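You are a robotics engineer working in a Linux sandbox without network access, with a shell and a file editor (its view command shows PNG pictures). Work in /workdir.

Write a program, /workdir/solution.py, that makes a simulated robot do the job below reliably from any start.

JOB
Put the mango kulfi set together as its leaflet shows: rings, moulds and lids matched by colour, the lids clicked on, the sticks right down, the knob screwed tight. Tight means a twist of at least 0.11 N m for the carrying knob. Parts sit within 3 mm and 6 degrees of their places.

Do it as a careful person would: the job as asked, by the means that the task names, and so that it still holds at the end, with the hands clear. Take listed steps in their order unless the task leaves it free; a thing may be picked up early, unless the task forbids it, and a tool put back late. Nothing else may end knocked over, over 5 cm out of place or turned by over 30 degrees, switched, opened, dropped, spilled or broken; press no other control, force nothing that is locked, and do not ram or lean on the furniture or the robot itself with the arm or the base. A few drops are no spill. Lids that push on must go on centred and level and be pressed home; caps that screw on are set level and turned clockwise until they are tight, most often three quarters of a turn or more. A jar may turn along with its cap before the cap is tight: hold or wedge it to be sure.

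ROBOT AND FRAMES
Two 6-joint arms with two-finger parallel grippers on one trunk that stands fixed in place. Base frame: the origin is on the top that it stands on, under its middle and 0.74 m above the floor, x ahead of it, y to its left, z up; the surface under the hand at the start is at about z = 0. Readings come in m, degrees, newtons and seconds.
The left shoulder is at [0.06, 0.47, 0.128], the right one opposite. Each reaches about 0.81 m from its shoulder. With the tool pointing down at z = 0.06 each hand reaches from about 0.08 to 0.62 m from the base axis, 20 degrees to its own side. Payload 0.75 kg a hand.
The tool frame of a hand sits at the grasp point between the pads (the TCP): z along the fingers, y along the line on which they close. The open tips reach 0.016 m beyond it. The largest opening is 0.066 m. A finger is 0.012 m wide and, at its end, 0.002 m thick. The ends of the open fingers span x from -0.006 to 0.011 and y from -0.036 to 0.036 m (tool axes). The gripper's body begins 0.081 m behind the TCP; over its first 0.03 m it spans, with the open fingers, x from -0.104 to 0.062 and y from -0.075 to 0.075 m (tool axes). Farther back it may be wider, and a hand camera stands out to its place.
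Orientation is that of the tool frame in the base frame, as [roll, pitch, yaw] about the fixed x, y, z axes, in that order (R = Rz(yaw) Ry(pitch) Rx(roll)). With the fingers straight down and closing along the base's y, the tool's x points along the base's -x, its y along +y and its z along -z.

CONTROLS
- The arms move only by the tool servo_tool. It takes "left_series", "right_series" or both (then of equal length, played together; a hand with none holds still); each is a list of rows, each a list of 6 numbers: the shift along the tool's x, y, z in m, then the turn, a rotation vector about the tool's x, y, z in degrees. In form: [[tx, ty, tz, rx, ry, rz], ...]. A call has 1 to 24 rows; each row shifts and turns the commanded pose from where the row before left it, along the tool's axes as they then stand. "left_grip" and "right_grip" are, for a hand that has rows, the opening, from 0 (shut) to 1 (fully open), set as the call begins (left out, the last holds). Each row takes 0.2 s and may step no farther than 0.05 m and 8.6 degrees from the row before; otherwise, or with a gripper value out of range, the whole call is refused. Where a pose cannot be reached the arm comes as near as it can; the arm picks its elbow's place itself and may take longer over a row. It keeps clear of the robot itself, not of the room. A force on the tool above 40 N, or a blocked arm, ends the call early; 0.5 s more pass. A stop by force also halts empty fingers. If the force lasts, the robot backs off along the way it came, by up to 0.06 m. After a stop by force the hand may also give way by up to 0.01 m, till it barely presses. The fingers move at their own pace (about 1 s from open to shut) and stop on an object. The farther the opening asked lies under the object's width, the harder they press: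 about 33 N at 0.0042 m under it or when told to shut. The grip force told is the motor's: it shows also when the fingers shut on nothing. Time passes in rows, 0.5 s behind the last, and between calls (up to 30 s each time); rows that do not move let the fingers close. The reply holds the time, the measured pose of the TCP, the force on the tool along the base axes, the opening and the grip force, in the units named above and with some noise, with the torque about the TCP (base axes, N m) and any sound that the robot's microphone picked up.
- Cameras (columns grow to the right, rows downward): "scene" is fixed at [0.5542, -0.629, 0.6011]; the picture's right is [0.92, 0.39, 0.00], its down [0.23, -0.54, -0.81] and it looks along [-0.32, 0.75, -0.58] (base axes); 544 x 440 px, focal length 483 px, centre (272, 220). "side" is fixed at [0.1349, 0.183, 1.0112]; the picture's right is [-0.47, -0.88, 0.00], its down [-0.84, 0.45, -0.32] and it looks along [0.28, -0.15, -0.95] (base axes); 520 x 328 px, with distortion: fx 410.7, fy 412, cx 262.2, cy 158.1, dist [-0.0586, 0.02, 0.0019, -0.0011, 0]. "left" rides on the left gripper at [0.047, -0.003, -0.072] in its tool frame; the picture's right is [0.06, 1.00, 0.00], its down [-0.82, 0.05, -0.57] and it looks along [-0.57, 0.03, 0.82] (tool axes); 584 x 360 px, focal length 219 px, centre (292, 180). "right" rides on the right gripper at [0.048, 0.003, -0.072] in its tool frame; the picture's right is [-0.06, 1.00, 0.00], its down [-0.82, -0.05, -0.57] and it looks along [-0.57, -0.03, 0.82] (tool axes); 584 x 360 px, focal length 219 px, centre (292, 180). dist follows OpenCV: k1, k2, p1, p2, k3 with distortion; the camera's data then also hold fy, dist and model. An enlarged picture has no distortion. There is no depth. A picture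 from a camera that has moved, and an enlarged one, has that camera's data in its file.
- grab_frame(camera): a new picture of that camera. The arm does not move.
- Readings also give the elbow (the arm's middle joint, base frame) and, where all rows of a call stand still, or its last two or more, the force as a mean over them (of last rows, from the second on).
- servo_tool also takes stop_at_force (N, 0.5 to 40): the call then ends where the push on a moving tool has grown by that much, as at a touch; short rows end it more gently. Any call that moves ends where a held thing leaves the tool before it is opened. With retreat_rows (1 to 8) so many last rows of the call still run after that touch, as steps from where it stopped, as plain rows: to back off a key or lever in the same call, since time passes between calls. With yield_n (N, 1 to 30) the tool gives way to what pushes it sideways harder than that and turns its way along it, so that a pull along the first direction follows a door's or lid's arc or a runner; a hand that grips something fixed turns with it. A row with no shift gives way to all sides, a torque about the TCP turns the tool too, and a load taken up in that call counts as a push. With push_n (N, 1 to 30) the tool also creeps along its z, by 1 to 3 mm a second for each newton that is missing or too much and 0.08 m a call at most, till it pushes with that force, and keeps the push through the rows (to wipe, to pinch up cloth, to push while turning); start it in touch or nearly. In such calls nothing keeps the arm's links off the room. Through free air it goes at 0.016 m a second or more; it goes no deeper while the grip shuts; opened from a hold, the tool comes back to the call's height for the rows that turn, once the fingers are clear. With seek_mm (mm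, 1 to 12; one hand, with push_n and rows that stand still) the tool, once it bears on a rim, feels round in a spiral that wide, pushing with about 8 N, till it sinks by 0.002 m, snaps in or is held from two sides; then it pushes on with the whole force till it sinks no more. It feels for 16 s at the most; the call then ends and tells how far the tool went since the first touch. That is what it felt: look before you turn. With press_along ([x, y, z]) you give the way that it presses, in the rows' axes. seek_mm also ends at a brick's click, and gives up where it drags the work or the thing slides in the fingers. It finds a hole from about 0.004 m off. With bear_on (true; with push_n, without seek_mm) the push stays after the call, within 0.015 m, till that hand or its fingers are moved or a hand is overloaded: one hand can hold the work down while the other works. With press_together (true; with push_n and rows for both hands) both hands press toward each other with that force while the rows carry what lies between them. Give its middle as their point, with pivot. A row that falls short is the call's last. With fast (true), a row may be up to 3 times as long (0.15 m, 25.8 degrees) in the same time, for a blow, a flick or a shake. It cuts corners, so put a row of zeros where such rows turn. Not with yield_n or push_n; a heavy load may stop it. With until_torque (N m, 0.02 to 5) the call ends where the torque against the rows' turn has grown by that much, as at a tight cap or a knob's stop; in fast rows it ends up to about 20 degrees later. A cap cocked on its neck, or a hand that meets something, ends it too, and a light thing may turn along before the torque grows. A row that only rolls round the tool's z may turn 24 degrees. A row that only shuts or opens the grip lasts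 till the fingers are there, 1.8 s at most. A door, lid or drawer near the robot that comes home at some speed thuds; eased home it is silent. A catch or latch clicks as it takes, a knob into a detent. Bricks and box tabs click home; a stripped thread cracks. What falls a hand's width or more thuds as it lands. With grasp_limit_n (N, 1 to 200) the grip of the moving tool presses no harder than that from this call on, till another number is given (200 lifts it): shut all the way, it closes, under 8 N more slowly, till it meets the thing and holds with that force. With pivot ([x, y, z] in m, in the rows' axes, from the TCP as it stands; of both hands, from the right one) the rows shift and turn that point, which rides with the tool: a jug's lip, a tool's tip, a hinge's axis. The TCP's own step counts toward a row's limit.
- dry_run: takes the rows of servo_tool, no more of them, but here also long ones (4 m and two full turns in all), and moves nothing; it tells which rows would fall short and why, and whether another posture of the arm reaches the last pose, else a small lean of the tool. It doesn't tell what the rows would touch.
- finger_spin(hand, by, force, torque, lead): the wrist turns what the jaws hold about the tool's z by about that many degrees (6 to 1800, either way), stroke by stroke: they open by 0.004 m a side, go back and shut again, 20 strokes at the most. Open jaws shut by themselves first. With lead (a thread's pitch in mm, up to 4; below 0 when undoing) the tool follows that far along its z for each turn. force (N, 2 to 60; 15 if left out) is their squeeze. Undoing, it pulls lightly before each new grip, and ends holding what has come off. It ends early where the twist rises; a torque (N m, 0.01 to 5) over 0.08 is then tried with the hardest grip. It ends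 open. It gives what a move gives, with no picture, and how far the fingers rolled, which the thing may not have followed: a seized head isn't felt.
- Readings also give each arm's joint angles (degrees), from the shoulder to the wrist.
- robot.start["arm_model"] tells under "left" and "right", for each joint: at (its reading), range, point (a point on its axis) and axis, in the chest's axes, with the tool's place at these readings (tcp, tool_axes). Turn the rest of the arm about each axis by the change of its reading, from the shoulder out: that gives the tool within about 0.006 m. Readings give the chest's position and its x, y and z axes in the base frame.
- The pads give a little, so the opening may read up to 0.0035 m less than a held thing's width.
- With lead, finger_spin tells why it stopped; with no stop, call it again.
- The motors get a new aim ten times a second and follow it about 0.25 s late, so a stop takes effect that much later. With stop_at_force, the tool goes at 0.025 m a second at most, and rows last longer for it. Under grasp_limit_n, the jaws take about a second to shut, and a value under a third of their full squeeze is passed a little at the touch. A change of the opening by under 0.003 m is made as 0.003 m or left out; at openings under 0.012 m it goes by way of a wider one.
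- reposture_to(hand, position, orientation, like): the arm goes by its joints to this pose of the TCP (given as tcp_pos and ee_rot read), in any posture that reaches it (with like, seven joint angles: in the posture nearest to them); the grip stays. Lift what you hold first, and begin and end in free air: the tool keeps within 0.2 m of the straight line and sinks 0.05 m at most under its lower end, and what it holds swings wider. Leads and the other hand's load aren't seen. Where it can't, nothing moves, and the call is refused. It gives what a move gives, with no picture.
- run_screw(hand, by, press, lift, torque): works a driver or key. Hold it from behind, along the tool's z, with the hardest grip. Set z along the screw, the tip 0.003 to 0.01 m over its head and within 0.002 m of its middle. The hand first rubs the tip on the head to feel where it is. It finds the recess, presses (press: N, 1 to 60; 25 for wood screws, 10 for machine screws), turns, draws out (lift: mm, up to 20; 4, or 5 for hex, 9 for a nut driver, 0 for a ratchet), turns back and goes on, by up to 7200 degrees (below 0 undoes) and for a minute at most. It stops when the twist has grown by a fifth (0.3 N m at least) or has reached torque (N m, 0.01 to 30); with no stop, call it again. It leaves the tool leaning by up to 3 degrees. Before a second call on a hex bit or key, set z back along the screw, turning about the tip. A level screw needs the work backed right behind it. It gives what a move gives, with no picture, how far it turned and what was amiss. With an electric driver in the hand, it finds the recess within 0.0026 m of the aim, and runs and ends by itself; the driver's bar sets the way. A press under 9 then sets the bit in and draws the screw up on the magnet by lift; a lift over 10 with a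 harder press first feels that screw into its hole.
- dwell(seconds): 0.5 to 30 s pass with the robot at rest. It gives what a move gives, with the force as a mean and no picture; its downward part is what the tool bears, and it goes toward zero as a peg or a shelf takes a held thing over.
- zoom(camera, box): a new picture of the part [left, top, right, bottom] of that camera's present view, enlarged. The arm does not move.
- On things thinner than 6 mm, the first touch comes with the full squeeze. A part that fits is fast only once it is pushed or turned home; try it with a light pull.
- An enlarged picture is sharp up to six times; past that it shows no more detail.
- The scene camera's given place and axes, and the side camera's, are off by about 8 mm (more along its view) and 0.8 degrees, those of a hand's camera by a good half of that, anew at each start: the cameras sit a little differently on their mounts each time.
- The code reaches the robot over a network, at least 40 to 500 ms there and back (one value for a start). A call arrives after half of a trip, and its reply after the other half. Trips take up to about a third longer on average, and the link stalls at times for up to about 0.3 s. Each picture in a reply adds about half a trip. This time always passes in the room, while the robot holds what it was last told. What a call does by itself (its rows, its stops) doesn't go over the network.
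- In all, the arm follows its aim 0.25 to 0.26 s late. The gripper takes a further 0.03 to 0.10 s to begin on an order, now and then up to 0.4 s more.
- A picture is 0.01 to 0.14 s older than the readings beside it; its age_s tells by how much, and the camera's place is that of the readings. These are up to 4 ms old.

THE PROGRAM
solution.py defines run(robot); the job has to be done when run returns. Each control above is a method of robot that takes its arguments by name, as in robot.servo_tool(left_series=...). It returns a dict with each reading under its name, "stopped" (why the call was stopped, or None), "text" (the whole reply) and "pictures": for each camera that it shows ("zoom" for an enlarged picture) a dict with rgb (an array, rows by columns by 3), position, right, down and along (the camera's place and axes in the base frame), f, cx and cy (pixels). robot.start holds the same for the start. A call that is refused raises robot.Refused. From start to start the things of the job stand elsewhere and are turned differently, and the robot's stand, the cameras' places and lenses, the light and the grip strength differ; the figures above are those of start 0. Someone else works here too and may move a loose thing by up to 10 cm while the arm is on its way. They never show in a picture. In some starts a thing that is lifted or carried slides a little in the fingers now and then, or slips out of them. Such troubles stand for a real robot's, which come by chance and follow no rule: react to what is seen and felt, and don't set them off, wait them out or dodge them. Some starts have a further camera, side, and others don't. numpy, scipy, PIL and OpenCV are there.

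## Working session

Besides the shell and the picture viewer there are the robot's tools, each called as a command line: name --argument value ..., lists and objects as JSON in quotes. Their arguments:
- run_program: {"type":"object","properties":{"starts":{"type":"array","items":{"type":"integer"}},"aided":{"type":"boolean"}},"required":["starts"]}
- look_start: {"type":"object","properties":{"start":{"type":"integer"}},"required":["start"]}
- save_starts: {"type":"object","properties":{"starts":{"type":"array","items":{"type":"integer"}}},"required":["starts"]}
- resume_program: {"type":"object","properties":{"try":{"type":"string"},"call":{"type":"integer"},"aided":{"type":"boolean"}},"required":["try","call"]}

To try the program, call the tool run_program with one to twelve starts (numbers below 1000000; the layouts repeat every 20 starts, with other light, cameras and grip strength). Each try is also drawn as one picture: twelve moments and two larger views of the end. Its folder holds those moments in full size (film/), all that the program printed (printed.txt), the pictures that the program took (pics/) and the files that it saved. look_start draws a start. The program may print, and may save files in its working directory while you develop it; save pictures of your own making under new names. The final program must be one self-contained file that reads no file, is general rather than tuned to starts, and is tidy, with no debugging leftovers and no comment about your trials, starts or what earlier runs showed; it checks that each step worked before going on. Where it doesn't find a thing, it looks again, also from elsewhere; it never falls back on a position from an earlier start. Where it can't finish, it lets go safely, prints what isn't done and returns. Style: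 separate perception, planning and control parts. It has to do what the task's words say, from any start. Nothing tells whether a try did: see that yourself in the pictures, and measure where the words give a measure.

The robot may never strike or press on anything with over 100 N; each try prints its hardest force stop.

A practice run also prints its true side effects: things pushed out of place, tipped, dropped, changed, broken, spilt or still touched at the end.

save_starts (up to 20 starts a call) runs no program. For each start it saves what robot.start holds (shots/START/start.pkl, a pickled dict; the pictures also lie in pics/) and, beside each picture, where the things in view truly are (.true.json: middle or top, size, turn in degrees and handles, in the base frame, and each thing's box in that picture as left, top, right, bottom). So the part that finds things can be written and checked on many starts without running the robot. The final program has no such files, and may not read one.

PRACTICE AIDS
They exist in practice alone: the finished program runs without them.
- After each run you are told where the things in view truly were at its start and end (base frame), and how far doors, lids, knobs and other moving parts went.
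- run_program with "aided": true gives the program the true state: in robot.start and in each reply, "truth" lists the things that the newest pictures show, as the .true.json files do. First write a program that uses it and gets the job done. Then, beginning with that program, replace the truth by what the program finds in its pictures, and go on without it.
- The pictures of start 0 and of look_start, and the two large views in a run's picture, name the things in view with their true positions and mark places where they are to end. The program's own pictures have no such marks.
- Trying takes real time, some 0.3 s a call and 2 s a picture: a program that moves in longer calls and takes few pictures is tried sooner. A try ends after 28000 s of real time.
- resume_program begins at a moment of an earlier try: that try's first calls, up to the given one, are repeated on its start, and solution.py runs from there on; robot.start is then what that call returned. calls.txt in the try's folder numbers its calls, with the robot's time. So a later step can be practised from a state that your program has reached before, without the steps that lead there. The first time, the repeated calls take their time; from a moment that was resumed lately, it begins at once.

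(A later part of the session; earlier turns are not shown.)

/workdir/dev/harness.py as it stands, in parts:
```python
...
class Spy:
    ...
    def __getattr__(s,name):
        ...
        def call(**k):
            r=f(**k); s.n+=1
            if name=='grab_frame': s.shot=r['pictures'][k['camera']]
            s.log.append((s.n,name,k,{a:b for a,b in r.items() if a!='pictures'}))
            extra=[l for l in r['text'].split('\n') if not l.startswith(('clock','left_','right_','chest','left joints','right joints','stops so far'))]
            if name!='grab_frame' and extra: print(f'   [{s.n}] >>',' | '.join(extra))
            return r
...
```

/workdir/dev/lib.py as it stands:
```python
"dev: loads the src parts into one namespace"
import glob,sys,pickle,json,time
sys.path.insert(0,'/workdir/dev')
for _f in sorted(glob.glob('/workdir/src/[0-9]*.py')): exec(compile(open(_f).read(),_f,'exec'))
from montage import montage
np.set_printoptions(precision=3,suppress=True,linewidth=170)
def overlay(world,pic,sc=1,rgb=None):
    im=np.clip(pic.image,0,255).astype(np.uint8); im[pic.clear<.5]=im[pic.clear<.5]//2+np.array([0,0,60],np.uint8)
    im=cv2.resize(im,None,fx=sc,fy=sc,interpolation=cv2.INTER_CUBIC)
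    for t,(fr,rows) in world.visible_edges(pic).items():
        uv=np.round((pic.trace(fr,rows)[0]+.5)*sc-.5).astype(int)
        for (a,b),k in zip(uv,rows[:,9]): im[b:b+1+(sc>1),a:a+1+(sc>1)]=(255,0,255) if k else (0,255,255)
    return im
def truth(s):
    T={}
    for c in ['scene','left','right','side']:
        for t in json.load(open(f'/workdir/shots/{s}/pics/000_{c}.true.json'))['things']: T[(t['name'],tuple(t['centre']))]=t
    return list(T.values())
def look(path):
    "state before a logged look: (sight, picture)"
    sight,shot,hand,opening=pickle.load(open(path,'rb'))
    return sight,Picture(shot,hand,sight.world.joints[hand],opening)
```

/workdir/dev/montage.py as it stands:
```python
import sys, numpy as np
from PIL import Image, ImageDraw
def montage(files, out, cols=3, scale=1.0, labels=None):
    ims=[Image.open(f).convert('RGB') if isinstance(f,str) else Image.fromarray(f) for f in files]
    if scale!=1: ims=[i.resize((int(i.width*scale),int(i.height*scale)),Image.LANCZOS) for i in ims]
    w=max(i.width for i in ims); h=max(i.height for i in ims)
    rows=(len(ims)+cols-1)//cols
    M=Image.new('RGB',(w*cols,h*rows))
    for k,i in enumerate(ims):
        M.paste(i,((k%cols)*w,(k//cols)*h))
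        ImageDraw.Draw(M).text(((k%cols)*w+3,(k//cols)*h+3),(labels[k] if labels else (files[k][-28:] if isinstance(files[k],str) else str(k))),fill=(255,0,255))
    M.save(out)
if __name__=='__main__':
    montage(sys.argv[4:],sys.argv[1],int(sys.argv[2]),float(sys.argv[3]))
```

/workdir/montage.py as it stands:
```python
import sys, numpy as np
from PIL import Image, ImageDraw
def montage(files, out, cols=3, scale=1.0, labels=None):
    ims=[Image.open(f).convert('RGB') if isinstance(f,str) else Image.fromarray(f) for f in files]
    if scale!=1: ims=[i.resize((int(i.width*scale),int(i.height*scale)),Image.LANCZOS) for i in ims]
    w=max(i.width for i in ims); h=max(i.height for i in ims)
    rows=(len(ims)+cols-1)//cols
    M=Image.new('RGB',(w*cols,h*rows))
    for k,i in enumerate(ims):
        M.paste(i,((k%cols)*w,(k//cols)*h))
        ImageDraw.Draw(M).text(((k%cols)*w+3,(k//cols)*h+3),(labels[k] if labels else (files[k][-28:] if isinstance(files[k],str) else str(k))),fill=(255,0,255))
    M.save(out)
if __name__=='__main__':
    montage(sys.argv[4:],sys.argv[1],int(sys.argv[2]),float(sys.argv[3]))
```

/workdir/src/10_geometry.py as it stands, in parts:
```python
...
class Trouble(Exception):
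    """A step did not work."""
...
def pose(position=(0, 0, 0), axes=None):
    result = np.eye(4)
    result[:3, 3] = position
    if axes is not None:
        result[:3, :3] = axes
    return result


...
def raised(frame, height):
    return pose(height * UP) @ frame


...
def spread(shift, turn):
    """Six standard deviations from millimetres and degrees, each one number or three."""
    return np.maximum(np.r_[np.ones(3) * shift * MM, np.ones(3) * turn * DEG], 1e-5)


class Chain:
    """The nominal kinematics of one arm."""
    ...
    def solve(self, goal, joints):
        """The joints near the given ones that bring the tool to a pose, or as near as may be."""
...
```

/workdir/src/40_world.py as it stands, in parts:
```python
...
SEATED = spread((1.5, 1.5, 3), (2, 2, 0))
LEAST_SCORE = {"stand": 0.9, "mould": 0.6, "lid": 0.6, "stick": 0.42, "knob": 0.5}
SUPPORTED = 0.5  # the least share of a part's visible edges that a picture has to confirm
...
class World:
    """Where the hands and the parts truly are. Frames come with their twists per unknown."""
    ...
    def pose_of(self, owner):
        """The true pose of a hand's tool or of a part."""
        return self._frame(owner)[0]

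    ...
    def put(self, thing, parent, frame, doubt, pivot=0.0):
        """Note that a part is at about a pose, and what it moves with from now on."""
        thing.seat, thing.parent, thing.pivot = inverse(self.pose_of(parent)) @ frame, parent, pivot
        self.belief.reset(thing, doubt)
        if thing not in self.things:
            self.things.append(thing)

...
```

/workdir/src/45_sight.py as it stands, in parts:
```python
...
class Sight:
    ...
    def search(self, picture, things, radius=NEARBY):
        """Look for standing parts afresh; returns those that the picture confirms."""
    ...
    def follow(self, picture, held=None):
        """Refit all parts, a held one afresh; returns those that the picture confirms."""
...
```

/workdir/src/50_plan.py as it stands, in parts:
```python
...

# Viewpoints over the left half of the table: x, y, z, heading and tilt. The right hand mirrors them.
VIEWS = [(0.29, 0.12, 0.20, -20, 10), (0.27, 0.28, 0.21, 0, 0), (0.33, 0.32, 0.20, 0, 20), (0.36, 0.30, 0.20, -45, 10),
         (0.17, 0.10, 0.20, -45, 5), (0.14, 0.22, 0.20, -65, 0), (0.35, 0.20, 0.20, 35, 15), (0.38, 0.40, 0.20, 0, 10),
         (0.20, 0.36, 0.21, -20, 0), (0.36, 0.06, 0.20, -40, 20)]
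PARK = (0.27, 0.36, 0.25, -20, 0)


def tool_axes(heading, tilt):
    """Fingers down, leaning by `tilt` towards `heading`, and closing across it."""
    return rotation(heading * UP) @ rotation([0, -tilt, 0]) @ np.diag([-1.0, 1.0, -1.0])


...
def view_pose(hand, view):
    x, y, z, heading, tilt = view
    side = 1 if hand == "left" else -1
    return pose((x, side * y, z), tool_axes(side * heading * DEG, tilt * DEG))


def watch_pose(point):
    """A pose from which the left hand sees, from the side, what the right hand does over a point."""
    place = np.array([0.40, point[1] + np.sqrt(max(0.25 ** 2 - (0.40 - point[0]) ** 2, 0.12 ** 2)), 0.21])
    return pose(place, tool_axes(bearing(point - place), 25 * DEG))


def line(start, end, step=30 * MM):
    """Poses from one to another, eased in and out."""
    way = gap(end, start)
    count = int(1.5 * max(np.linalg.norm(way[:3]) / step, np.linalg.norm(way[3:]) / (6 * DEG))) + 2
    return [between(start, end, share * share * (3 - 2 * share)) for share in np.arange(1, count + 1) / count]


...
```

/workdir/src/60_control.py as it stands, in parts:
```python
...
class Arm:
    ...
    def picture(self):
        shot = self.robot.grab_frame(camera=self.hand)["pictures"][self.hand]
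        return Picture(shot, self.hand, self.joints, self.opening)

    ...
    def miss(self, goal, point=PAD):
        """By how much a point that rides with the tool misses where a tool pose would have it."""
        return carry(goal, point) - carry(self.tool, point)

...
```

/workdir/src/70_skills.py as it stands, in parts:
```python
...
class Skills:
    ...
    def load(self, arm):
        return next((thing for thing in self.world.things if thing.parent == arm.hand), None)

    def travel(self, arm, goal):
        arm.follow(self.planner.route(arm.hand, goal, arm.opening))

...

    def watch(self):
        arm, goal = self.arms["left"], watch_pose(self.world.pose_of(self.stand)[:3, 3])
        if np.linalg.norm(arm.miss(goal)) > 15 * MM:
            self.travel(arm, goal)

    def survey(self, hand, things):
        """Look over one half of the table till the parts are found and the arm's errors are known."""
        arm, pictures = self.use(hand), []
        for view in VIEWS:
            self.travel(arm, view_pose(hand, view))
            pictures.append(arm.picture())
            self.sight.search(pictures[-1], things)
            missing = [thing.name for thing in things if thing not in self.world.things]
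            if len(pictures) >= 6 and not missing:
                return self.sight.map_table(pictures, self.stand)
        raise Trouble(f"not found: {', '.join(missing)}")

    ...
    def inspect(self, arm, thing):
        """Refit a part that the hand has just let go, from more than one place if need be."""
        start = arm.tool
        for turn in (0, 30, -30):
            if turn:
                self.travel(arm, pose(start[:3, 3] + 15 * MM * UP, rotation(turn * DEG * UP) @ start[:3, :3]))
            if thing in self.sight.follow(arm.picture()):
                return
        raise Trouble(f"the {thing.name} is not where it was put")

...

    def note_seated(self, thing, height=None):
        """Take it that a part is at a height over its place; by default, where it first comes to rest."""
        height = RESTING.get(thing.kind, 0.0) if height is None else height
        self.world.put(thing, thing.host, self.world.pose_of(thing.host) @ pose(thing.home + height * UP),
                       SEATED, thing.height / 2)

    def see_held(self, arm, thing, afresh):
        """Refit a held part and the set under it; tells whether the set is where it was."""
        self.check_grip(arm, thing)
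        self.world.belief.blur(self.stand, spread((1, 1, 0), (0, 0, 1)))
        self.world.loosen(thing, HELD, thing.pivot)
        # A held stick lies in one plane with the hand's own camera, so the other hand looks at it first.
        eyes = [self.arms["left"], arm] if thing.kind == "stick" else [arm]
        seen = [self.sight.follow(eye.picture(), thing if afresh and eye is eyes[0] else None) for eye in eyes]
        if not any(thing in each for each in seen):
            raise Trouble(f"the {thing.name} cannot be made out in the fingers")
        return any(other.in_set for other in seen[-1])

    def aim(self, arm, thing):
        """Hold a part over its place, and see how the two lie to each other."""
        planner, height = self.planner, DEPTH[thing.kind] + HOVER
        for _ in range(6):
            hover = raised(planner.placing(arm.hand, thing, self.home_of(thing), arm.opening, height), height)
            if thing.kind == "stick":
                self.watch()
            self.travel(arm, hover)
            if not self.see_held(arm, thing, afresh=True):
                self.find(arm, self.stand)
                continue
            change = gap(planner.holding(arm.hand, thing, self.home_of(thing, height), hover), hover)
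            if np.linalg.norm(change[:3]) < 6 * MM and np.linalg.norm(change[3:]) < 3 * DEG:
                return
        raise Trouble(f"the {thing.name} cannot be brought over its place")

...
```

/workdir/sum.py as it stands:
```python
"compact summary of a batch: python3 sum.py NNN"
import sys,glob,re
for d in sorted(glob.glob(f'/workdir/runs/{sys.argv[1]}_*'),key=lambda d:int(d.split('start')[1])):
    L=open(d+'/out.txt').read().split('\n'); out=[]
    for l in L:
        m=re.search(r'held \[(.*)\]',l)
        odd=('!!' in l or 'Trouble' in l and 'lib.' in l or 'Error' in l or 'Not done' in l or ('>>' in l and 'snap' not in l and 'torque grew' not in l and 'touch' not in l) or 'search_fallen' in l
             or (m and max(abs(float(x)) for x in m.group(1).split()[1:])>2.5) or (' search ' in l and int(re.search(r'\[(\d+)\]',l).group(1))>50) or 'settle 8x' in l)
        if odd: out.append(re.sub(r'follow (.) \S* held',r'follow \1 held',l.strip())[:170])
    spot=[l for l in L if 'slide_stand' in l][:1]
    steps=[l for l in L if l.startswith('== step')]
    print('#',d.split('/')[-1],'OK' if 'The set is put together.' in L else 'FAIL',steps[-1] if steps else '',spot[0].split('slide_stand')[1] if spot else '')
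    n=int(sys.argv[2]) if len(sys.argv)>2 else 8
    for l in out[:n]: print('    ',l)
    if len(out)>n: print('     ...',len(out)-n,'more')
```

```bash
cd /workdir; python3 sum.py 024 7
```

```text
# 024_start33 FAIL == step 7 done at call 167, 35s  [179.1 11.4 -0.0] 
     [14] >> the left upper arm leant on something, up to 46 N | hardest press of base, trunk or arm so far: 45 N | stopped in row 11 (left hand): the arm was blocked (upper a
     [14] !! survey: stopped in row 11 (left hand): the arm was blocked (upper arm on something outside); the commanded pose is now the measured one
     [15] >> the left upper arm leant on something, up to 15 N | hardest press of base, trunk or arm so far: 45 N
     [16] >> hardest press of base, trunk or arm so far: 45 N
     [17] >> hardest press of base, trunk or arm so far: 45 N
     [18] >> hardest press of base, trunk or arm so far: 45 N
     [19] >> the left upper arm leant on something, up to 40 N | hardest press of base, trunk or arm so far: 45 N | stopped in row 5 (left hand): the arm was blocked (upper ar
     ... 321 more
# 024_start34 FAIL == step 7 done at call 155, 42s  [183.5 17.1 -0.0] 
     [190] !! press_home: the red lid has not clicked on
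     [214] !! press_home: the red lid has not clicked on
     [238] !! press_home: the red lid has not clicked on
     [262] !! press_home: the red lid has not clicked on
     [286] !! press_home: the red lid has not clicked on
     [310] !! press_home: the red lid has not clicked on
     [329] >> stopped in row 4 (right hand): the force on the tool passed its limit at 40 N (the readings are from after the stop); the commanded pose is now the measured one
     ... 5 more
# 024_start35 OK == step 18 done at call 566, 291s  [174.0 13.8 -0.0] 
     [194] search r whlid
     [542] search l ststa (6s)
     [551] search l ststa (5s)
# 024_start36 FAIL == step 7 done at call 165, 35s  [181.4 14.5 0.0] 
     [14] >> the left upper arm leant on something, up to 47 N | hardest press of base, trunk or arm so far: 46 N | stopped in row 11 (left hand): the arm was blocked (upper a
     [14] !! survey: stopped in row 11 (left hand): the arm was blocked (upper arm on something outside); the commanded pose is now the measured one
     [15] >> the left upper arm leant on something, up to 16 N | hardest press of base, trunk or arm so far: 46 N
     [16] >> hardest press of base, trunk or arm so far: 46 N
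     [17] >> hardest press of base, trunk or arm so far: 46 N
     [18] >> hardest press of base, trunk or arm so far: 46 N
     [19] >> the left upper arm leant on something, up to 21 N | hardest press of base, trunk or arm so far: 46 N
     ... 321 more
# 024_start37 OK == step 18 done at call 823, 228s  [184.9 15.6 0.0] 
     [196] !! press_home: the blue lid has not clicked on
     [208] >> stopped in row 4 (right hand): the force on the tool changed by as much as was asked; the commanded pose now lies on the row's line, as far along as the tool got
     [220] !! press_home: the blue lid has not clicked on
     [264] !! press_home: the blue lid has not clicked on
     [289] !! press_home: the blue lid has not clicked on
     [313] !! press_home: the blue lid has not clicked on
     [332] >> stopped in row 6 (right hand): the force on the tool passed its limit at 40 N (the readings are from after the stop); the commanded pose is now the measured one
     ... 8 more
# 024_start38 OK == step 18 done at call 590, 231s  [181.2 15.8 -0.0] 
     [260] !! press_home: the blue lid has not clicked on
     [319] !! press_home: the red lid has not clicked on
# 024_start39 FAIL == step 7 done at call 150, 33s  [198.3 22.4 -0.0] 
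     [188] !! press_home: the blue lid has not clicked on
     [207] >> stopped in row 6 (right hand): the force on the tool passed its limit at 41 N (the readings are from after the stop); the commanded pose is now the measured one
     [207] !! press: stopped in row 6 (right hand): the force on the tool passed its limit at 41 N (the readings are from after the stop); the commanded pose is now the measur
     [212] !! press_home: the blue lid has not clicked on
     [234] !! press_home: the blue lid has not clicked on
     [253] !! press_home: the blue lid has not clicked on
     [278] !! press_home: the blue lid has not clicked on
     ... 5 more
# 024_start40 FAIL == step 8 done at call 194, 64s  [175.9 36.7 -0.0] 
     [232] !! press_home: the green lid has not clicked on
     [256] !! press_home: the green lid has not clicked on
     [280] !! press_home: the green lid has not clicked on
     [304] !! press_home: the green lid has not clicked on
     [328] !! press_home: the green lid has not clicked on
     [352] !! press_home: the green lid has not clicked on
     [376] !! press_home: the green lid has not clicked on
     ... 5 more
```

```bash
cd /workdir; for s in 33 36; do echo == $s; awk '/step 7 done/{f=1} f' runs/024_start$s/out.txt | sed -E 's/(follow . )[a-z*,]+/\1/' | grep -v settle | cut -c1-120| head -48; done
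```

```text
== 33
== step 7 done at call 167, 35s
   [168] >> hardest press of base, trunk or arm so far: 45 N
   [169] >> hardest press of base, trunk or arm so far: 45 N
   [170] >> hardest press of base, trunk or arm so far: 45 N
   [171] >> hardest press of base, trunk or arm so far: 45 N
   [172] follow r  
   [173] >> hardest press of base, trunk or arm so far: 45 N
   [174] >> hardest press of base, trunk or arm so far: 45 N
   [175] >> hardest press of base, trunk or arm so far: 45 N
   [176] >> hardest press of base, trunk or arm so far: 45 N
   [177] >> hardest press of base, trunk or arm so far: 45 N
   [177] grip blue lid at [349.2 -256.7 4.0] open 43.7 head -264 tilt 18 clear 17 
   [178] >> hardest press of base, trunk or arm so far: 45 N
   [179] >> hardest press of base, trunk or arm so far: 45 N
   [180] >> hardest press of base, trunk or arm so far: 45 N
   [181] follow r  held [0.2 0.1 -0.6 -0.1 0.5 0.0] 
   [182] >> hardest press of base, trunk or arm so far: 45 N
   [183] >> hardest press of base, trunk or arm so far: 45 N
   [184] >> hardest press of base, trunk or arm so far: 45 N
   [185] >> hardest press of base, trunk or arm so far: 45 N
   [186] >> hardest press of base, trunk or arm so far: 45 N
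   [186] press 8 F[0.2 0.8 7.5] z104.1 
   [187] follow r  held [-0.1 -0.1 0.1 0.3 -0.1 -0.1] 
   [187] lower blue lid off 0.5 z 1.5 tilt 0.5 F[0.2 0.8 7.5] 
   [188] >> hardest press of base, trunk or arm so far: 45 N
   [189] >> hardest press of base, trunk or arm so far: 45 N
   [190] >> hardest press of base, trunk or arm so far: 45 N
   [191] >> hardest press of base, trunk or arm so far: 45 N
   [192] follow r  
   [192] inspect blue lid off 0.3 z 1.6 tilt 0.5 
   [193] >> hardest press of base, trunk or arm so far: 45 N
   [194] follow r  
   [195] >> hardest press of base, trunk or arm so far: 45 N
   [196] >> hardest press of base, trunk or arm so far: 45 N
   [197] >> hardest press of base, trunk or arm so far: 45 N
   [198] >> hardest press of base, trunk or arm so far: 45 N
   [199] >> hardest press of base, trunk or arm so far: 45 N
   [199] press 8 F[1.4 4.8 10.4] z118.8 
   [200] >> hardest press of base, trunk or arm so far: 45 N
   [200] press 15 F[0.1 0.2 10.7] z118.8 
   [201] >> heard: snap | hardest press of base, trunk or arm so far: 45 N
   [201] press 22 F[-0.2 0.6 18.0] z117.5 
   [202] >> hardest press of base, trunk or arm so far: 45 N
   [203] >> hardest press of base, trunk or arm so far: 45 N
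   [204] >> hardest press of base, trunk or arm so far: 45 N
   [205] >> hardest press of base, trunk or arm so far: 45 N
   [206] follow r  
   [206] inspect blue lid off 0.9 z 2.3 tilt 2.0 
== 36
== step 7 done at call 165, 35s
   [166] >> hardest press of base, trunk or arm so far: 46 N
   [167] >> hardest press of base, trunk or arm so far: 46 N
   [168] >> hardest press of base, trunk or arm so far: 46 N
   [169] follow r  
   [170] >> hardest press of base, trunk or arm so far: 46 N
   [171] >> hardest press of base, trunk or arm so far: 46 N
   [172] >> hardest press of base, trunk or arm so far: 46 N
   [173] >> hardest press of base, trunk or arm so far: 46 N
   [173] grip blue lid at [361.5 -255.4 4.0] open 43.7 head -265 tilt 18 clear 13 
   [174] >> hardest press of base, trunk or arm so far: 46 N
   [175] >> hardest press of base, trunk or arm so far: 46 N
   [176] >> hardest press of base, trunk or arm so far: 46 N
   [177] follow r  held [1.9 -1.8 0.9 0.4 3.5 -0.1] 
   [178] >> hardest press of base, trunk or arm so far: 46 N
   [179] follow r  held [-0.0 -0.0 0.0 0.1 -0.0 -0.0] 
   [180] >> hardest press of base, trunk or arm so far: 46 N
   [181] >> hardest press of base, trunk or arm so far: 46 N
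   [182] >> hardest press of base, trunk or arm so far: 46 N
   [183] >> hardest press of base, trunk or arm so far: 46 N
   [183] press 8 F[0.6 2.4 11.2] z106.8 
   [184] follow r  held [-0.1 0.0 0.1 -0.1 -0.0 0.0] 
   [184] lower blue lid off 0.9 z 1.4 tilt 0.5 F[0.6 2.4 11.2] 
   [185] >> hardest press of base, trunk or arm so far: 46 N
   [186] >> hardest press of base, trunk or arm so far: 46 N
   [187] >> hardest press of base, trunk or arm so far: 46 N
   [188] >> hardest press of base, trunk or arm so far: 46 N
   [189] follow r  
   [189] inspect blue lid off 0.5 z 1.9 tilt 0.7 
   [190] >> hardest press of base, trunk or arm so far: 46 N
   [191] follow r  
   [192] >> hardest press of base, trunk or arm so far: 46 N
   [193] >> hardest press of base, trunk or arm so far: 46 N
   [194] >> hardest press of base, trunk or arm so far: 46 N
   [195] >> hardest press of base, trunk or arm so far: 46 N
   [195] press 8 F[1.7 5.0 9.9] z118.6 
   [196] >> hardest press of base, trunk or arm so far: 46 N
   [196] press 15 F[0.1 0.7 11.5] z118.5 
   [197] >> heard: snap | hardest press of base, trunk or arm so far: 46 N
   [197] press 22 F[-0.1 0.1 18.5] z117.4 
   [198] >> hardest press of base, trunk or arm so far: 46 N
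   [198] press 28 F[-1.3 -3.3 19.5] z117.4 
   [199] >> hardest press of base, trunk or arm so far: 46 N
   [199] press 32 F[2.2 6.9 31.6] z117.3 
   [200] >> hardest press of base, trunk or arm so far: 46 N
   [201] >> hardest press of base, trunk or arm so far: 46 N
   [202] >> hardest press of base, trunk or arm so far: 46 N
   [203] >> hardest press of base, trunk or arm so far: 46 N
```

```bash
cd /workdir; sed -i "s/'stops so far'))/'stops so far','hardest press'))/" dev/harness.py; for s in 33 34 36 37 38 39 40; do echo == $s; grep -E "inspect .* lid|heard|!! press_home" runs/024_start$s/out.txt | sed -E 's/\| hardest.*//; s/ +/ /g; s/inspect //; s/!! press_home.*/!!/' | head -14 | tr '\n' ';'; echo; done; sed -n 1,22p runs/024_start33/out.txt | cut -c1-250; sed -n 10,20p runs/024_start33/calls.txt; ls runs/024_start33/film
```

```text
== 33
 [192] blue lid off 0.3 z 1.6 tilt 0.5 ; [201] >> heard: snap ; [206] blue lid off 0.9 z 2.3 tilt 2.0 ; [206] !!; [230] blue lid off 0.6 z 2.2 tilt 2.1 ; [230] !!; [254] blue lid off 1.5 z 2.3 tilt 2.0 ; [254] !!; [278] blue lid off 1.1 z 2.1 tilt 2.0 ; [278] !!; [304] blue lid off 0.9 z 2.0 tilt 2.1 ; [304] !!; [328] blue lid off 1.5 z 2.2 tilt 2.1 ; [328] !!;
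== 34
 [177] red lid off 0.9 z 1.4 tilt 1.1 ; [185] >> heard: snap; [190] red lid off 2.0 z 1.8 tilt 2.0 ; [190] !!; [214] red lid off 1.6 z 1.4 tilt 1.8 ; [214] !!; [238] red lid off 1.7 z 1.6 tilt 2.0 ; [238] !!; [262] red lid off 1.8 z 1.7 tilt 1.9 ; [262] !!; [286] red lid off 1.2 z 1.7 tilt 2.0 ; [286] !!; [310] red lid off 1.5 z 1.7 tilt 2.1 ; [310] !!;
== 36
 [189] blue lid off 0.5 z 1.9 tilt 0.7 ; [197] >> heard: snap ; [204] blue lid off 0.8 z 2.1 tilt 1.8 ; [204] !!; [229] blue lid off 1.9 z 2.2 tilt 1.8 ; [229] !!; [253] blue lid off 1.9 z 1.7 tilt 1.6 ; [253] !!; [277] blue lid off 2.2 z 2.1 tilt 1.8 ; [277] !!; [301] blue lid off 1.7 z 2.1 tilt 1.7 ; [301] !!; [325] blue lid off 1.6 z 2.2 tilt 1.8 ; [325] !!;
== 37
 [174] >> heard: snap; [178] blue lid off 0.5 z 0.4 tilt 0.8 ; [196] blue lid off 1.4 z 2.2 tilt 2.0 ; [196] !!; [220] blue lid off 3.2 z 1.5 tilt 1.7 ; [220] !!; [247] blue lid off 0.3 z 0.3 tilt 0.8 ; [264] blue lid off 2.0 z 1.4 tilt 1.5 ; [264] !!; [289] blue lid off 2.1 z 1.4 tilt 1.6 ; [289] !!; [313] blue lid off 2.7 z 1.2 tilt 1.6 ; [313] !!; [337] blue lid off 2.2 z 0.6 tilt 1.1 ;
== 38
 [177] green lid off 0.9 z 1.2 tilt 0.5 ; [184] >> heard: snap; [191] green lid off 1.5 z 1.2 tilt 1.8 ; [211] yellow lid off 0.6 z 2.0 tilt 0.8 ; [219] >> heard: snap; [224] yellow lid off 1.7 z 0.7 tilt 0.5 ; [247] blue lid off 0.8 z 2.0 tilt 0.8 ; [255] >> heard: snap; [260] blue lid off 0.8 z 2.5 tilt 2.0 ; [260] !!; [284] blue lid off 0.4 z 1.0 tilt 1.1 ; [303] red lid off 0.8 z 1.9 tilt 0.9 ; [310] >> heard: snap; [319] red lid off 2.2 z 2.2 tilt 2.3 ;
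== 39
 [173] blue lid off 0.6 z 2.0 tilt 1.1 ; [182] >> heard: snap; [188] blue lid off 1.3 z 2.2 tilt 1.9 ; [188] !!; [212] blue lid off 1.7 z 1.9 tilt 1.7 ; [212] !!; [234] blue lid off 1.7 z 2.1 tilt 2.0 ; [234] !!; [253] blue lid off 1.6 z 2.1 tilt 2.0 ; [253] !!; [278] blue lid off 2.2 z 2.1 tilt 2.0 ; [278] !!; [303] blue lid off 1.6 z 2.2 tilt 2.0 ; [303] !!;
== 40
 [180] yellow lid off 0.9 z 1.8 tilt 0.7 ; [189] >> heard: snap; [194] yellow lid off 1.4 z 0.1 tilt 0.1 ; [214] green lid off 0.4 z 1.7 tilt 0.8 ; [224] >> heard: snap; [232] green lid off 0.9 z 1.7 tilt 1.7 ; [232] !!; [256] green lid off 1.1 z 1.8 tilt 1.8 ; [256] !!; [280] green lid off 2.5 z 1.9 tilt 2.1 ; [280] !!; [304] green lid off 2.4 z 1.8 tilt 2.0 ; [304] !!; [328] green lid off 1.5 z 1.9 tilt 2.0 ;
   [3] search l remou,ststa,whmou,yemou (20s)
   [5] search l blkno,blmou,grmou,remou,whmou,yemou (5s)
   [7] search l grmou,remou,whmou,yemou 
   [9] search l blmou,grmou,remou,whmou,yemou (2s)
   [11] search l ststa,whmou 
   [13] search l blkno,ststa,yemou (3s)
== step 0 done at call 13, 50s
   [14] >> the left upper arm leant on something, up to 46 N | hardest press of base, trunk or arm so far: 45 N | stopped in row 11 (left hand): the arm was blocked (upper arm on something outside); the commanded pose is now the measured one
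   [14] !! survey: stopped in row 11 (left hand): the arm was blocked (upper arm on something outside); the commanded pose is now the measured one
Trouble: stopped in row 11 (left hand): the arm was blocked (upper arm on something outside); the commanded pose is now the measured one.
   [15] >> the left upper arm leant on something, up to 15 N | hardest press of base, trunk or arm so far: 45 N
   [16] >> hardest press of base, trunk or arm so far: 45 N
   [17] >> hardest press of base, trunk or arm so far: 45 N
   [18] >> hardest press of base, trunk or arm so far: 45 N
   [19] >> the left upper arm leant on something, up to 40 N | hardest press of base, trunk or arm so far: 45 N | stopped in row 5 (left hand): the arm was blocked (upper arm on something outside); the commanded pose is now the measured one
   [19] !! survey: stopped in row 5 (left hand): the arm was blocked (upper arm on something outside); the commanded pose is now the measured one
Trouble: stopped in row 5 (left hand): the arm was blocked (upper arm on something outside); the commanded pose is now the measured one.
   [20] >> hardest press of base, trunk or arm so far: 45 N
   [21] >> hardest press of base, trunk or arm so far: 45 N
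   [22] >> hardest press of base, trunk or arm so far: 45 N
   [23] >> hardest press of base, trunk or arm so far: 45 N
   [24] >> hardest press of base, trunk or arm so far: 45 N
10 30.2 s servo_tool
11 30.3 s grab_frame
12 33.3 s servo_tool
13 33.4 s grab_frame
14 37.1 s servo_tool
15 38.3 s servo_tool
16 39.2 s servo_tool
17 41.2 s servo_tool
18 42.1 s servo_tool
19 43.6 s servo_tool
20 44.8 s servo_tool
00_0s.png
01_30s.png
02_65s.png
03_102s.png
04_131s.png
05_170s.png
06_212s.png
07_265s.png
08_333s.png
09_435s.png
10_539s.png
11_643s.png
```

View /workdir/runs/024_start33/film.png

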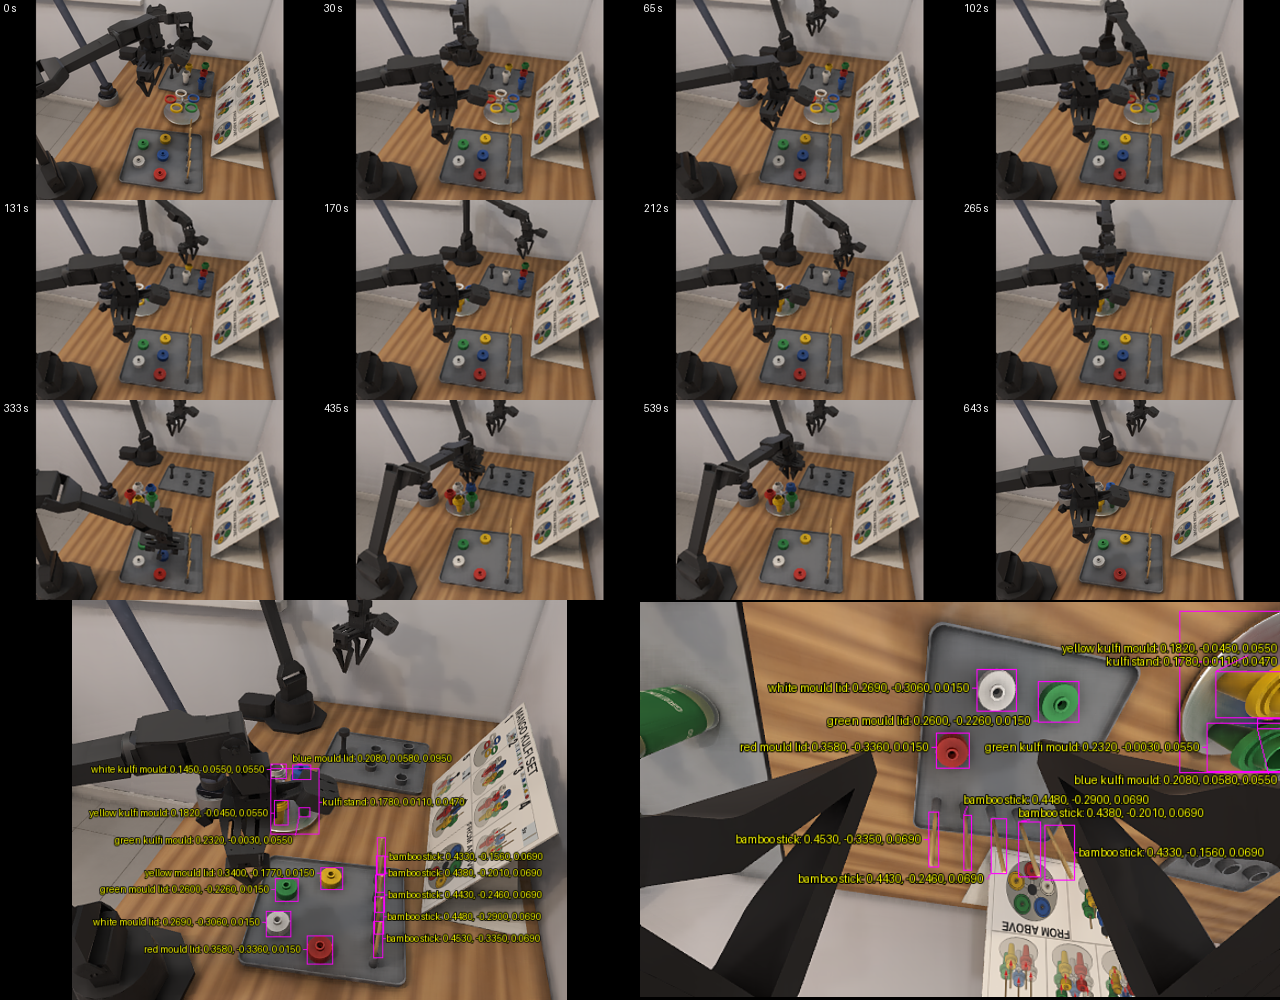

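```bash
cd /workdir; python3 - <<'EOF'
import pickle,glob
import numpy as np
for s in (33,36):
    L=pickle.load(open(f'runs/024_start{s}/log.pkl','rb'))
    for n,name,k,r in L:
        if name=='servo_tool' and (n in (10,12) or 'leant' in r['text']):
            print(s,n,r['left_tcp_pos'],r['left_elbow'],r['left_joint angles'][:4],[l for l in r['text'].split('\n') if 'leant' in l])
for d in sorted(glob.glob('runs/02[14]_*')):
    L=pickle.load(open(d+'/log.pkl','rb'))
    out=[]
    for h in ('left','right'):
        R=[r for n,name,k,r in L if name=='servo_tool']
        r=min(R,key=lambda r:r[h+'_joint angles'][1])
        out.append((r[h+'_joint angles'][:2],r[h+'_elbow']))
    print(d,out,any('leant' in r['text'] for r in R))
EOF
python3 montage.py /tmp/m.png 2 1.3 runs/024_start33/film/02_65s.png runs/024_start33/film/00_0s.png shots/13/pics/000_side.png shots/16/pics/000_side.png 2>&1 | tail -1
```

```text
33 10 [0.1694, 0.0983, 0.201] [0.079, 0.399, 0.425] [75.1, 2.7, 0.0, 92.1] []
33 12 [0.1382, 0.2189, 0.2025] [0.049, 0.5058, 0.432] [73.0, -18.3, 0.0, 113.9] []
33 14 [0.1743, 0.261, 0.2455] [0.0309, 0.523, 0.428] [61.3, -22.5, 0.0, 109.2] ['the left upper arm leant on something, up to 46 N']
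33 15 [0.1745, 0.2619, 0.2465] [0.0309, 0.522, 0.4279] [61.1, -22.5, 0.0, 109.0] ['the left upper arm leant on something, up to 15 N']
33 19 [0.1881, 0.2766, 0.2903] [0.0281, 0.517, 0.4291] [56.2, -21.9, 0.0, 100.2] ['the left upper arm leant on something, up to 40 N']
36 10 [0.1679, 0.0983, 0.1993] [0.0791, 0.399, 0.425] [75.0, 2.7, 0.0, 92.4] []
36 12 [0.1359, 0.219, 0.2007] [0.0489, 0.506, 0.4321] [73.0, -18.3, 0.0, 114.2] []
36 14 [0.1683, 0.258, 0.2483] [0.0321, 0.523, 0.4279] [62.5, -22.6, 0.0, 108.8] ['the left upper arm leant on something, up to 47 N']
36 15 [0.1678, 0.2575, 0.2484] [0.0321, 0.523, 0.4279] [62.4, -22.6, 0.0, 108.7] ['the left upper arm leant on something, up to 16 N']
36 19 [0.2674, 0.3556, 0.2515] [0.0052, 0.4989, 0.4277] [27.4, -22.9, 0.0, 108.4] ['the left upper arm leant on something, up to 21 N']
runs/021_start25 [([28.5, -25.1], [-0.0039, 0.505, 0.4252]), ([26.8, -23.9], [0.0001, -0.4999, 0.426])] False
runs/021_start26 [([25.9, -24.4], [-0.0019, 0.5, 0.426]), ([27.5, -23.6], [0.002, -0.5, 0.427])] False
runs/021_start27 [([29.8, -25.5], [-0.0059, 0.507, 0.4241]), ([26.3, -23.9], [0.0002, -0.4999, 0.426])] False
runs/021_start28 [([27.7, -24.4], [-0.001, 0.5019, 0.4261]), ([27.3, -23.8], [0.0009, -0.5, 0.4269])] False
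runs/021_start29 [([28.8, -25.3], [-0.005, 0.5059, 0.4251]), ([25.1, -24.2], [-0.0019, -0.4991, 0.4262])] False
runs/021_start30 [([28.5, -24.8], [-0.0033, 0.5041, 0.4252]), ([28.7, -24.3], [0.0, -0.5031, 0.426])] False
runs/021_start31 [([25.7, -24.7], [-0.004, 0.5009, 0.4259]), ([27.4, -23.5], [0.0021, -0.5001, 0.4269])] False
runs/021_start32 [([26.8, -24.9], [-0.0038, 0.5031, 0.4249]), ([27.3, -23.6], [0.002, -0.5, 0.427])] False
runs/024_start33 [([26.9, -24.2], [-0.0009, 0.501, 0.426]), ([27.5, -23.8], [0.0007, -0.5011, 0.4271])] True
runs/024_start34 [([27.3, -24.0], [0.0, 0.5011, 0.426]), ([26.8, -23.8], [0.0009, -0.4999, 0.4269])] False
runs/024_start35 [([28.5, -23.7], [0.0022, 0.501, 0.427]), ([27.5, -23.9], [0.0009, -0.5009, 0.4261])] False
runs/024_start36 [([26.6, -24.6], [-0.0029, 0.502, 0.4259]), ([24.8, -23.9], [-0.001, -0.4979, 0.4262])] True
runs/024_start37 [([24.5, -25.1], [-0.0071, 0.4998, 0.4251]), ([28.0, -25.1], [-0.005, -0.5037, 0.4251])] False
runs/024_start38 [([24.9, -24.8], [-0.0048, 0.5001, 0.4251]), ([26.1, -23.7], [0.0009, -0.4991, 0.4269])] False
runs/024_start39 [([29.1, -23.9], [0.0019, 0.502, 0.4261]), ([27.5, -24.0], [-0.0, -0.501, 0.4259])] False
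runs/024_start40 [([27.2, -24.5], [-0.002, 0.5019, 0.4262]), ([28.0, -23.9], [0.001, -0.501, 0.4259])] False
```

```bash
cd /workdir; python3 - <<'EOF'
import cv2
ims=[]
for p in ['024_start33/ov/192','024_start33/ov/206','024_start39/ov/188','024_start34/ov/190']:
    im=cv2.imread(f'runs/{p}.jpg'); ims.append(cv2.resize(im[0:400,380:790],None,fx=1.6,fy=1.6,interpolation=cv2.INTER_CUBIC))
import numpy as np
cv2.imwrite('/tmp/m.png',np.vstack([np.hstack(ims[:2]),np.hstack(ims[2:])]))
EOF
cat dev/lib.py
```

```text
"dev: loads the src parts into one namespace"
import glob,sys,pickle,json,time
sys.path.insert(0,'/workdir/dev')
for _f in sorted(glob.glob('/workdir/src/[0-9]*.py')): exec(compile(open(_f).read(),_f,'exec'))
from montage import montage
np.set_printoptions(precision=3,suppress=True,linewidth=170)
def overlay(world,pic,sc=1,rgb=None):
    im=np.clip(pic.image,0,255).astype(np.uint8); im[pic.clear<.5]=im[pic.clear<.5]//2+np.array([0,0,60],np.uint8)
    im=cv2.resize(im,None,fx=sc,fy=sc,interpolation=cv2.INTER_CUBIC)
    for t,(fr,rows) in world.visible_edges(pic).items():
        uv=np.round((pic.trace(fr,rows)[0]+.5)*sc-.5).astype(int)
        for (a,b),k in zip(uv,rows[:,9]): im[b:b+1+(sc>1),a:a+1+(sc>1)]=(255,0,255) if k else (0,255,255)
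    return im
def truth(s):
    T={}
    for c in ['scene','left','right','side']:
        for t in json.load(open(f'/workdir/shots/{s}/pics/000_{c}.true.json'))['things']: T[(t['name'],tuple(t['centre']))]=t
    return list(T.values())
def look(path):
    "state before a logged look: (sight, picture)"
    sight,shot,hand,opening=pickle.load(open(path,'rb'))
    return sight,Picture(shot,hand,sight.world.joints[hand],opening)
```

View /tmp/m.png

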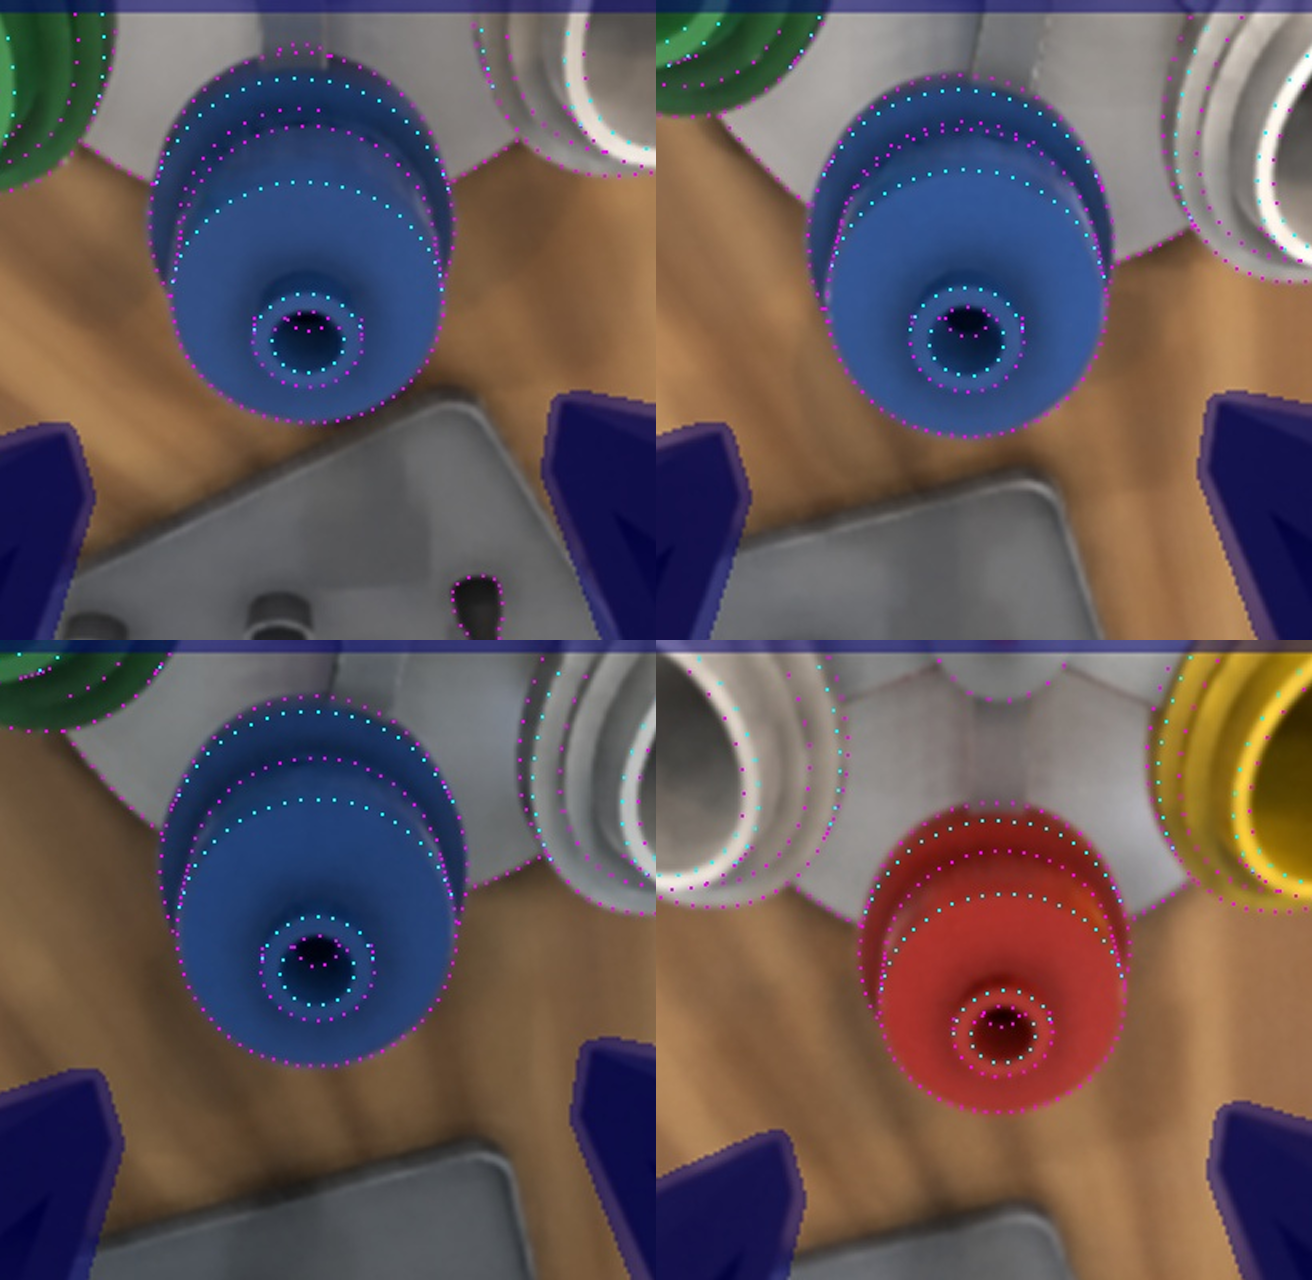

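```bash
cd /workdir
cat > dev/ed.py <<'EOF'
def sub(path, old, new, count=1):
    s=open(path).read()
    assert old in s, (path, old)
    open(path,'w').write(s.replace(old,new,count))
def between(path, a, b, new):
    s=open(path).read(); i=s.index(a); j=s.index(b,i) if b else len(s)
    open(path,'w').write(s[:i]+new+s[j:])
EOF
python3 - <<'EOF'
import sys; sys.path.insert(0,'dev')
from ed import *
P='src/50_plan.py'
between(P,'# Viewpoints over','\n\n\ndef tool_axes','''# Viewpoints over the left half of the table: x, y, z, heading and tilt. The right hand mirrors them.
# All are so far from the shoulder that the upper arm does not lean back towards the wall.
VIEWS = [(0.29, 0.12, 0.20, -20, 10), (0.29, 0.27, 0.20, 0, 0), (0.34, 0.32, 0.20, 0, 20), (0.36, 0.30, 0.20, -45, 10),
         (0.17, 0.08, 0.20, -45, 5), (0.16, 0.17, 0.18, -70, -10), (0.35, 0.20, 0.20, 35, 15), (0.38, 0.40, 0.20, 0, 10),
         (0.28, 0.33, 0.18, -30, -15), (0.36, 0.06, 0.20, -40, 20)]
PARK = (0.31, 0.35, 0.24, -20, 0)''')
P='src/70_skills.py'
between(P,'    def watch(self)','    def survey','''    def side_view(self, held=None):
        """Have the left hand look at what the right one does over the stand; returns the parts that it sees."""
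        arm, goal = self.arms["left"], watch_pose(self.world.pose_of(self.stand)[:3, 3])
        if np.linalg.norm(arm.miss(goal)) > 15 * MM:
            self.travel(arm, goal)
        return self.sight.follow(arm.picture(), held)

''')
sub(P,'''        start = arm.tool
        for turn in (0, 30, -30):''','''        start = arm.tool
        if arm.hand == "right":
            self.side_view()
        for turn in (0, 30, -30):''')
between(P,'        # A held stick lies in one plane','    def aim','''        if thing.kind == "stick":  # it lies in one plane with the hand's own camera
            beside, seen = self.side_view(thing if afresh else None), self.sight.follow(arm.picture())
        else:
            beside, seen = set(), self.sight.follow(arm.picture(), thing if afresh else None)
        if thing not in beside | seen:
            raise Trouble(f"the {thing.name} cannot be made out in the fingers")
        return any(other.in_set for other in seen)

''')
sub(P,'''            if thing.kind == "stick":
                self.watch()
''','')
between(P,'    def note_seated','    def see_held','''    def note_seated(self, thing, height=None):
        """Take it that a part is at a height over its place; by default, where it first comes to rest."""
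        world, host = self.world, thing.host
        if host.kind == "mould":
            world.put(host, self.stand, world.pose_of(self.stand) @ pose(host.home), HANGING, DEPTH["mould"])
        height = RESTING.get(thing.kind, 0.0) if height is None else height
        world.put(thing, host, world.pose_of(host) @ pose(thing.home + height * UP), SEATED, thing.height / 2)

''')
sub('src/40_world.py','LEAST_SCORE =','HANGING = spread((1.5, 1.5, 0), (1, 1, 0))  # the play of a mould in its ring\nLEAST_SCORE =')
EOF
cat > dev/elbow.py <<'EOF'
from lib import *
st=pickle.load(open('/workdir/shots/0/start.pkl','rb')); w=World(st); ch=w.chains['left']
q0=np.array(st['left_joint angles'])[Chain.JOINTS]*DEG
def corner(t):
    q=ch.solve(t,q0); return 0.47+0.3*np.sin(-q[1])*np.sin(q[0]),q[1]/DEG
P=[view_pose('left',v) for v in VIEWS+[PARK]]+[watch_pose(np.array([.18,.02,0]))]
for i,a in enumerate(P):
    worst=(0,)
    for j,b in enumerate(P):
        h=max(a[2,3],b[2,3])+.01
        for t in line(raised(a,h-a[2,3]),raised(b,h-b[2,3])): worst=max(worst,(round(corner(t)[0],3),j))
    print(i,np.round(corner(a),3),worst)
for x,y,z in [(.266,.275,.2),(.266,.328,.2),(.23,.29,.2)]:
    print(x,y,np.round(corner(pose((x,y,z),tool_axes(-.6,0))),3))
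for x,y,z in [(.357,.319,.22),(.357,.239,.22),(.32,.355,.22),(.36,.37,.22)]:
    print(x,y,np.round(corner(pose((x,y,z),tool_axes(-.4,12*DEG))),3))
EOF
cd dev; python3 elbow.py
```

```text
0 [0.441 6.378] (np.float64(0.525), 2)
1 [ 0.504 -9.943] (np.float64(0.525), 2)
2 [  0.524 -18.213] (np.float64(0.534), 5)
3 [ 0.491 -8.617] (np.float64(0.525), 2)
4 [0.439 6.069] (np.float64(0.532), 2)
5 [ 0.474 -0.766] (np.float64(0.534), 2)
6 [0.446 5.897] (np.float64(0.525), 2)
7 [  0.485 -11.932] (np.float64(0.525), 2)
8 [ 0.491 -7.724] (np.float64(0.525), 2)
9 [ 0.399 16.502] (np.float64(0.525), 2)
10 [  0.505 -15.438] (np.float64(0.526), 2)
11 [ 0.38  31.581] (np.float64(0.525), 2)
0.266 0.275 [  0.52  -13.908]
0.266 0.328 [  0.529 -20.279]
0.23 0.29 [  0.547 -20.786]
0.357 0.319 [  0.5   -12.635]
0.357 0.239 [ 0.484 -4.301]
0.32 0.355 [  0.516 -21.925]
0.36 0.37 [  0.495 -15.819]
```

```bash
cd /workdir; sed -i 's/(0.34, 0.32, 0.20, 0, 20)/(0.35, 0.31, 0.19, 0, 20)/' src/50_plan.py; cat > dev/res.sh <<'EOF'
#!/bin/bash
# dev/res.sh NNN_startS CALL [last]
cat > /workdir/solution.py <<EOT
import sys; sys.path.insert(0,'/workdir/dev')
import harness
def run(robot): harness.run(robot,resume='$1/ck_$2.pkl',last=${3:-99})
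EOT
EOF
chmod +x dev/res.sh; dev/res.sh 024_start39 150 12; cat > lids.sh <<'EOF'
#!/bin/bash
for d in runs/$1_*; do echo == $d; grep -E "inspect .* lid|heard|!! press_home|press (8|15|22|28|32|35) " $d/out.txt | python3 -c "
import sys,re
out=[];z0=None
for l in sys.stdin:
    m=re.search(r'inspect (\w+) lid off (\S+) z (\S+) tilt (\S+)',l)
    if m: out.append(f'{m[1][:2]}:{m[2]}/{m[3]}/{m[4]}'); z0=None
    elif 'heard' in l: out.append('*')
    elif '!!' in l: out.append('!!')
    else:
        m=re.search(r'press (\d+) F\[\S+ \S+ (\S+)\] z(\S+)',l); z=float(m[3]); z0=z0 or z
        if m[1]!='8': out.append(f'{float(m[2]):.0f}N{z-z0:.1f}')
print(' '.join(out))"; done
EOF
chmod +x lids.sh
```

```text
(no output)
```

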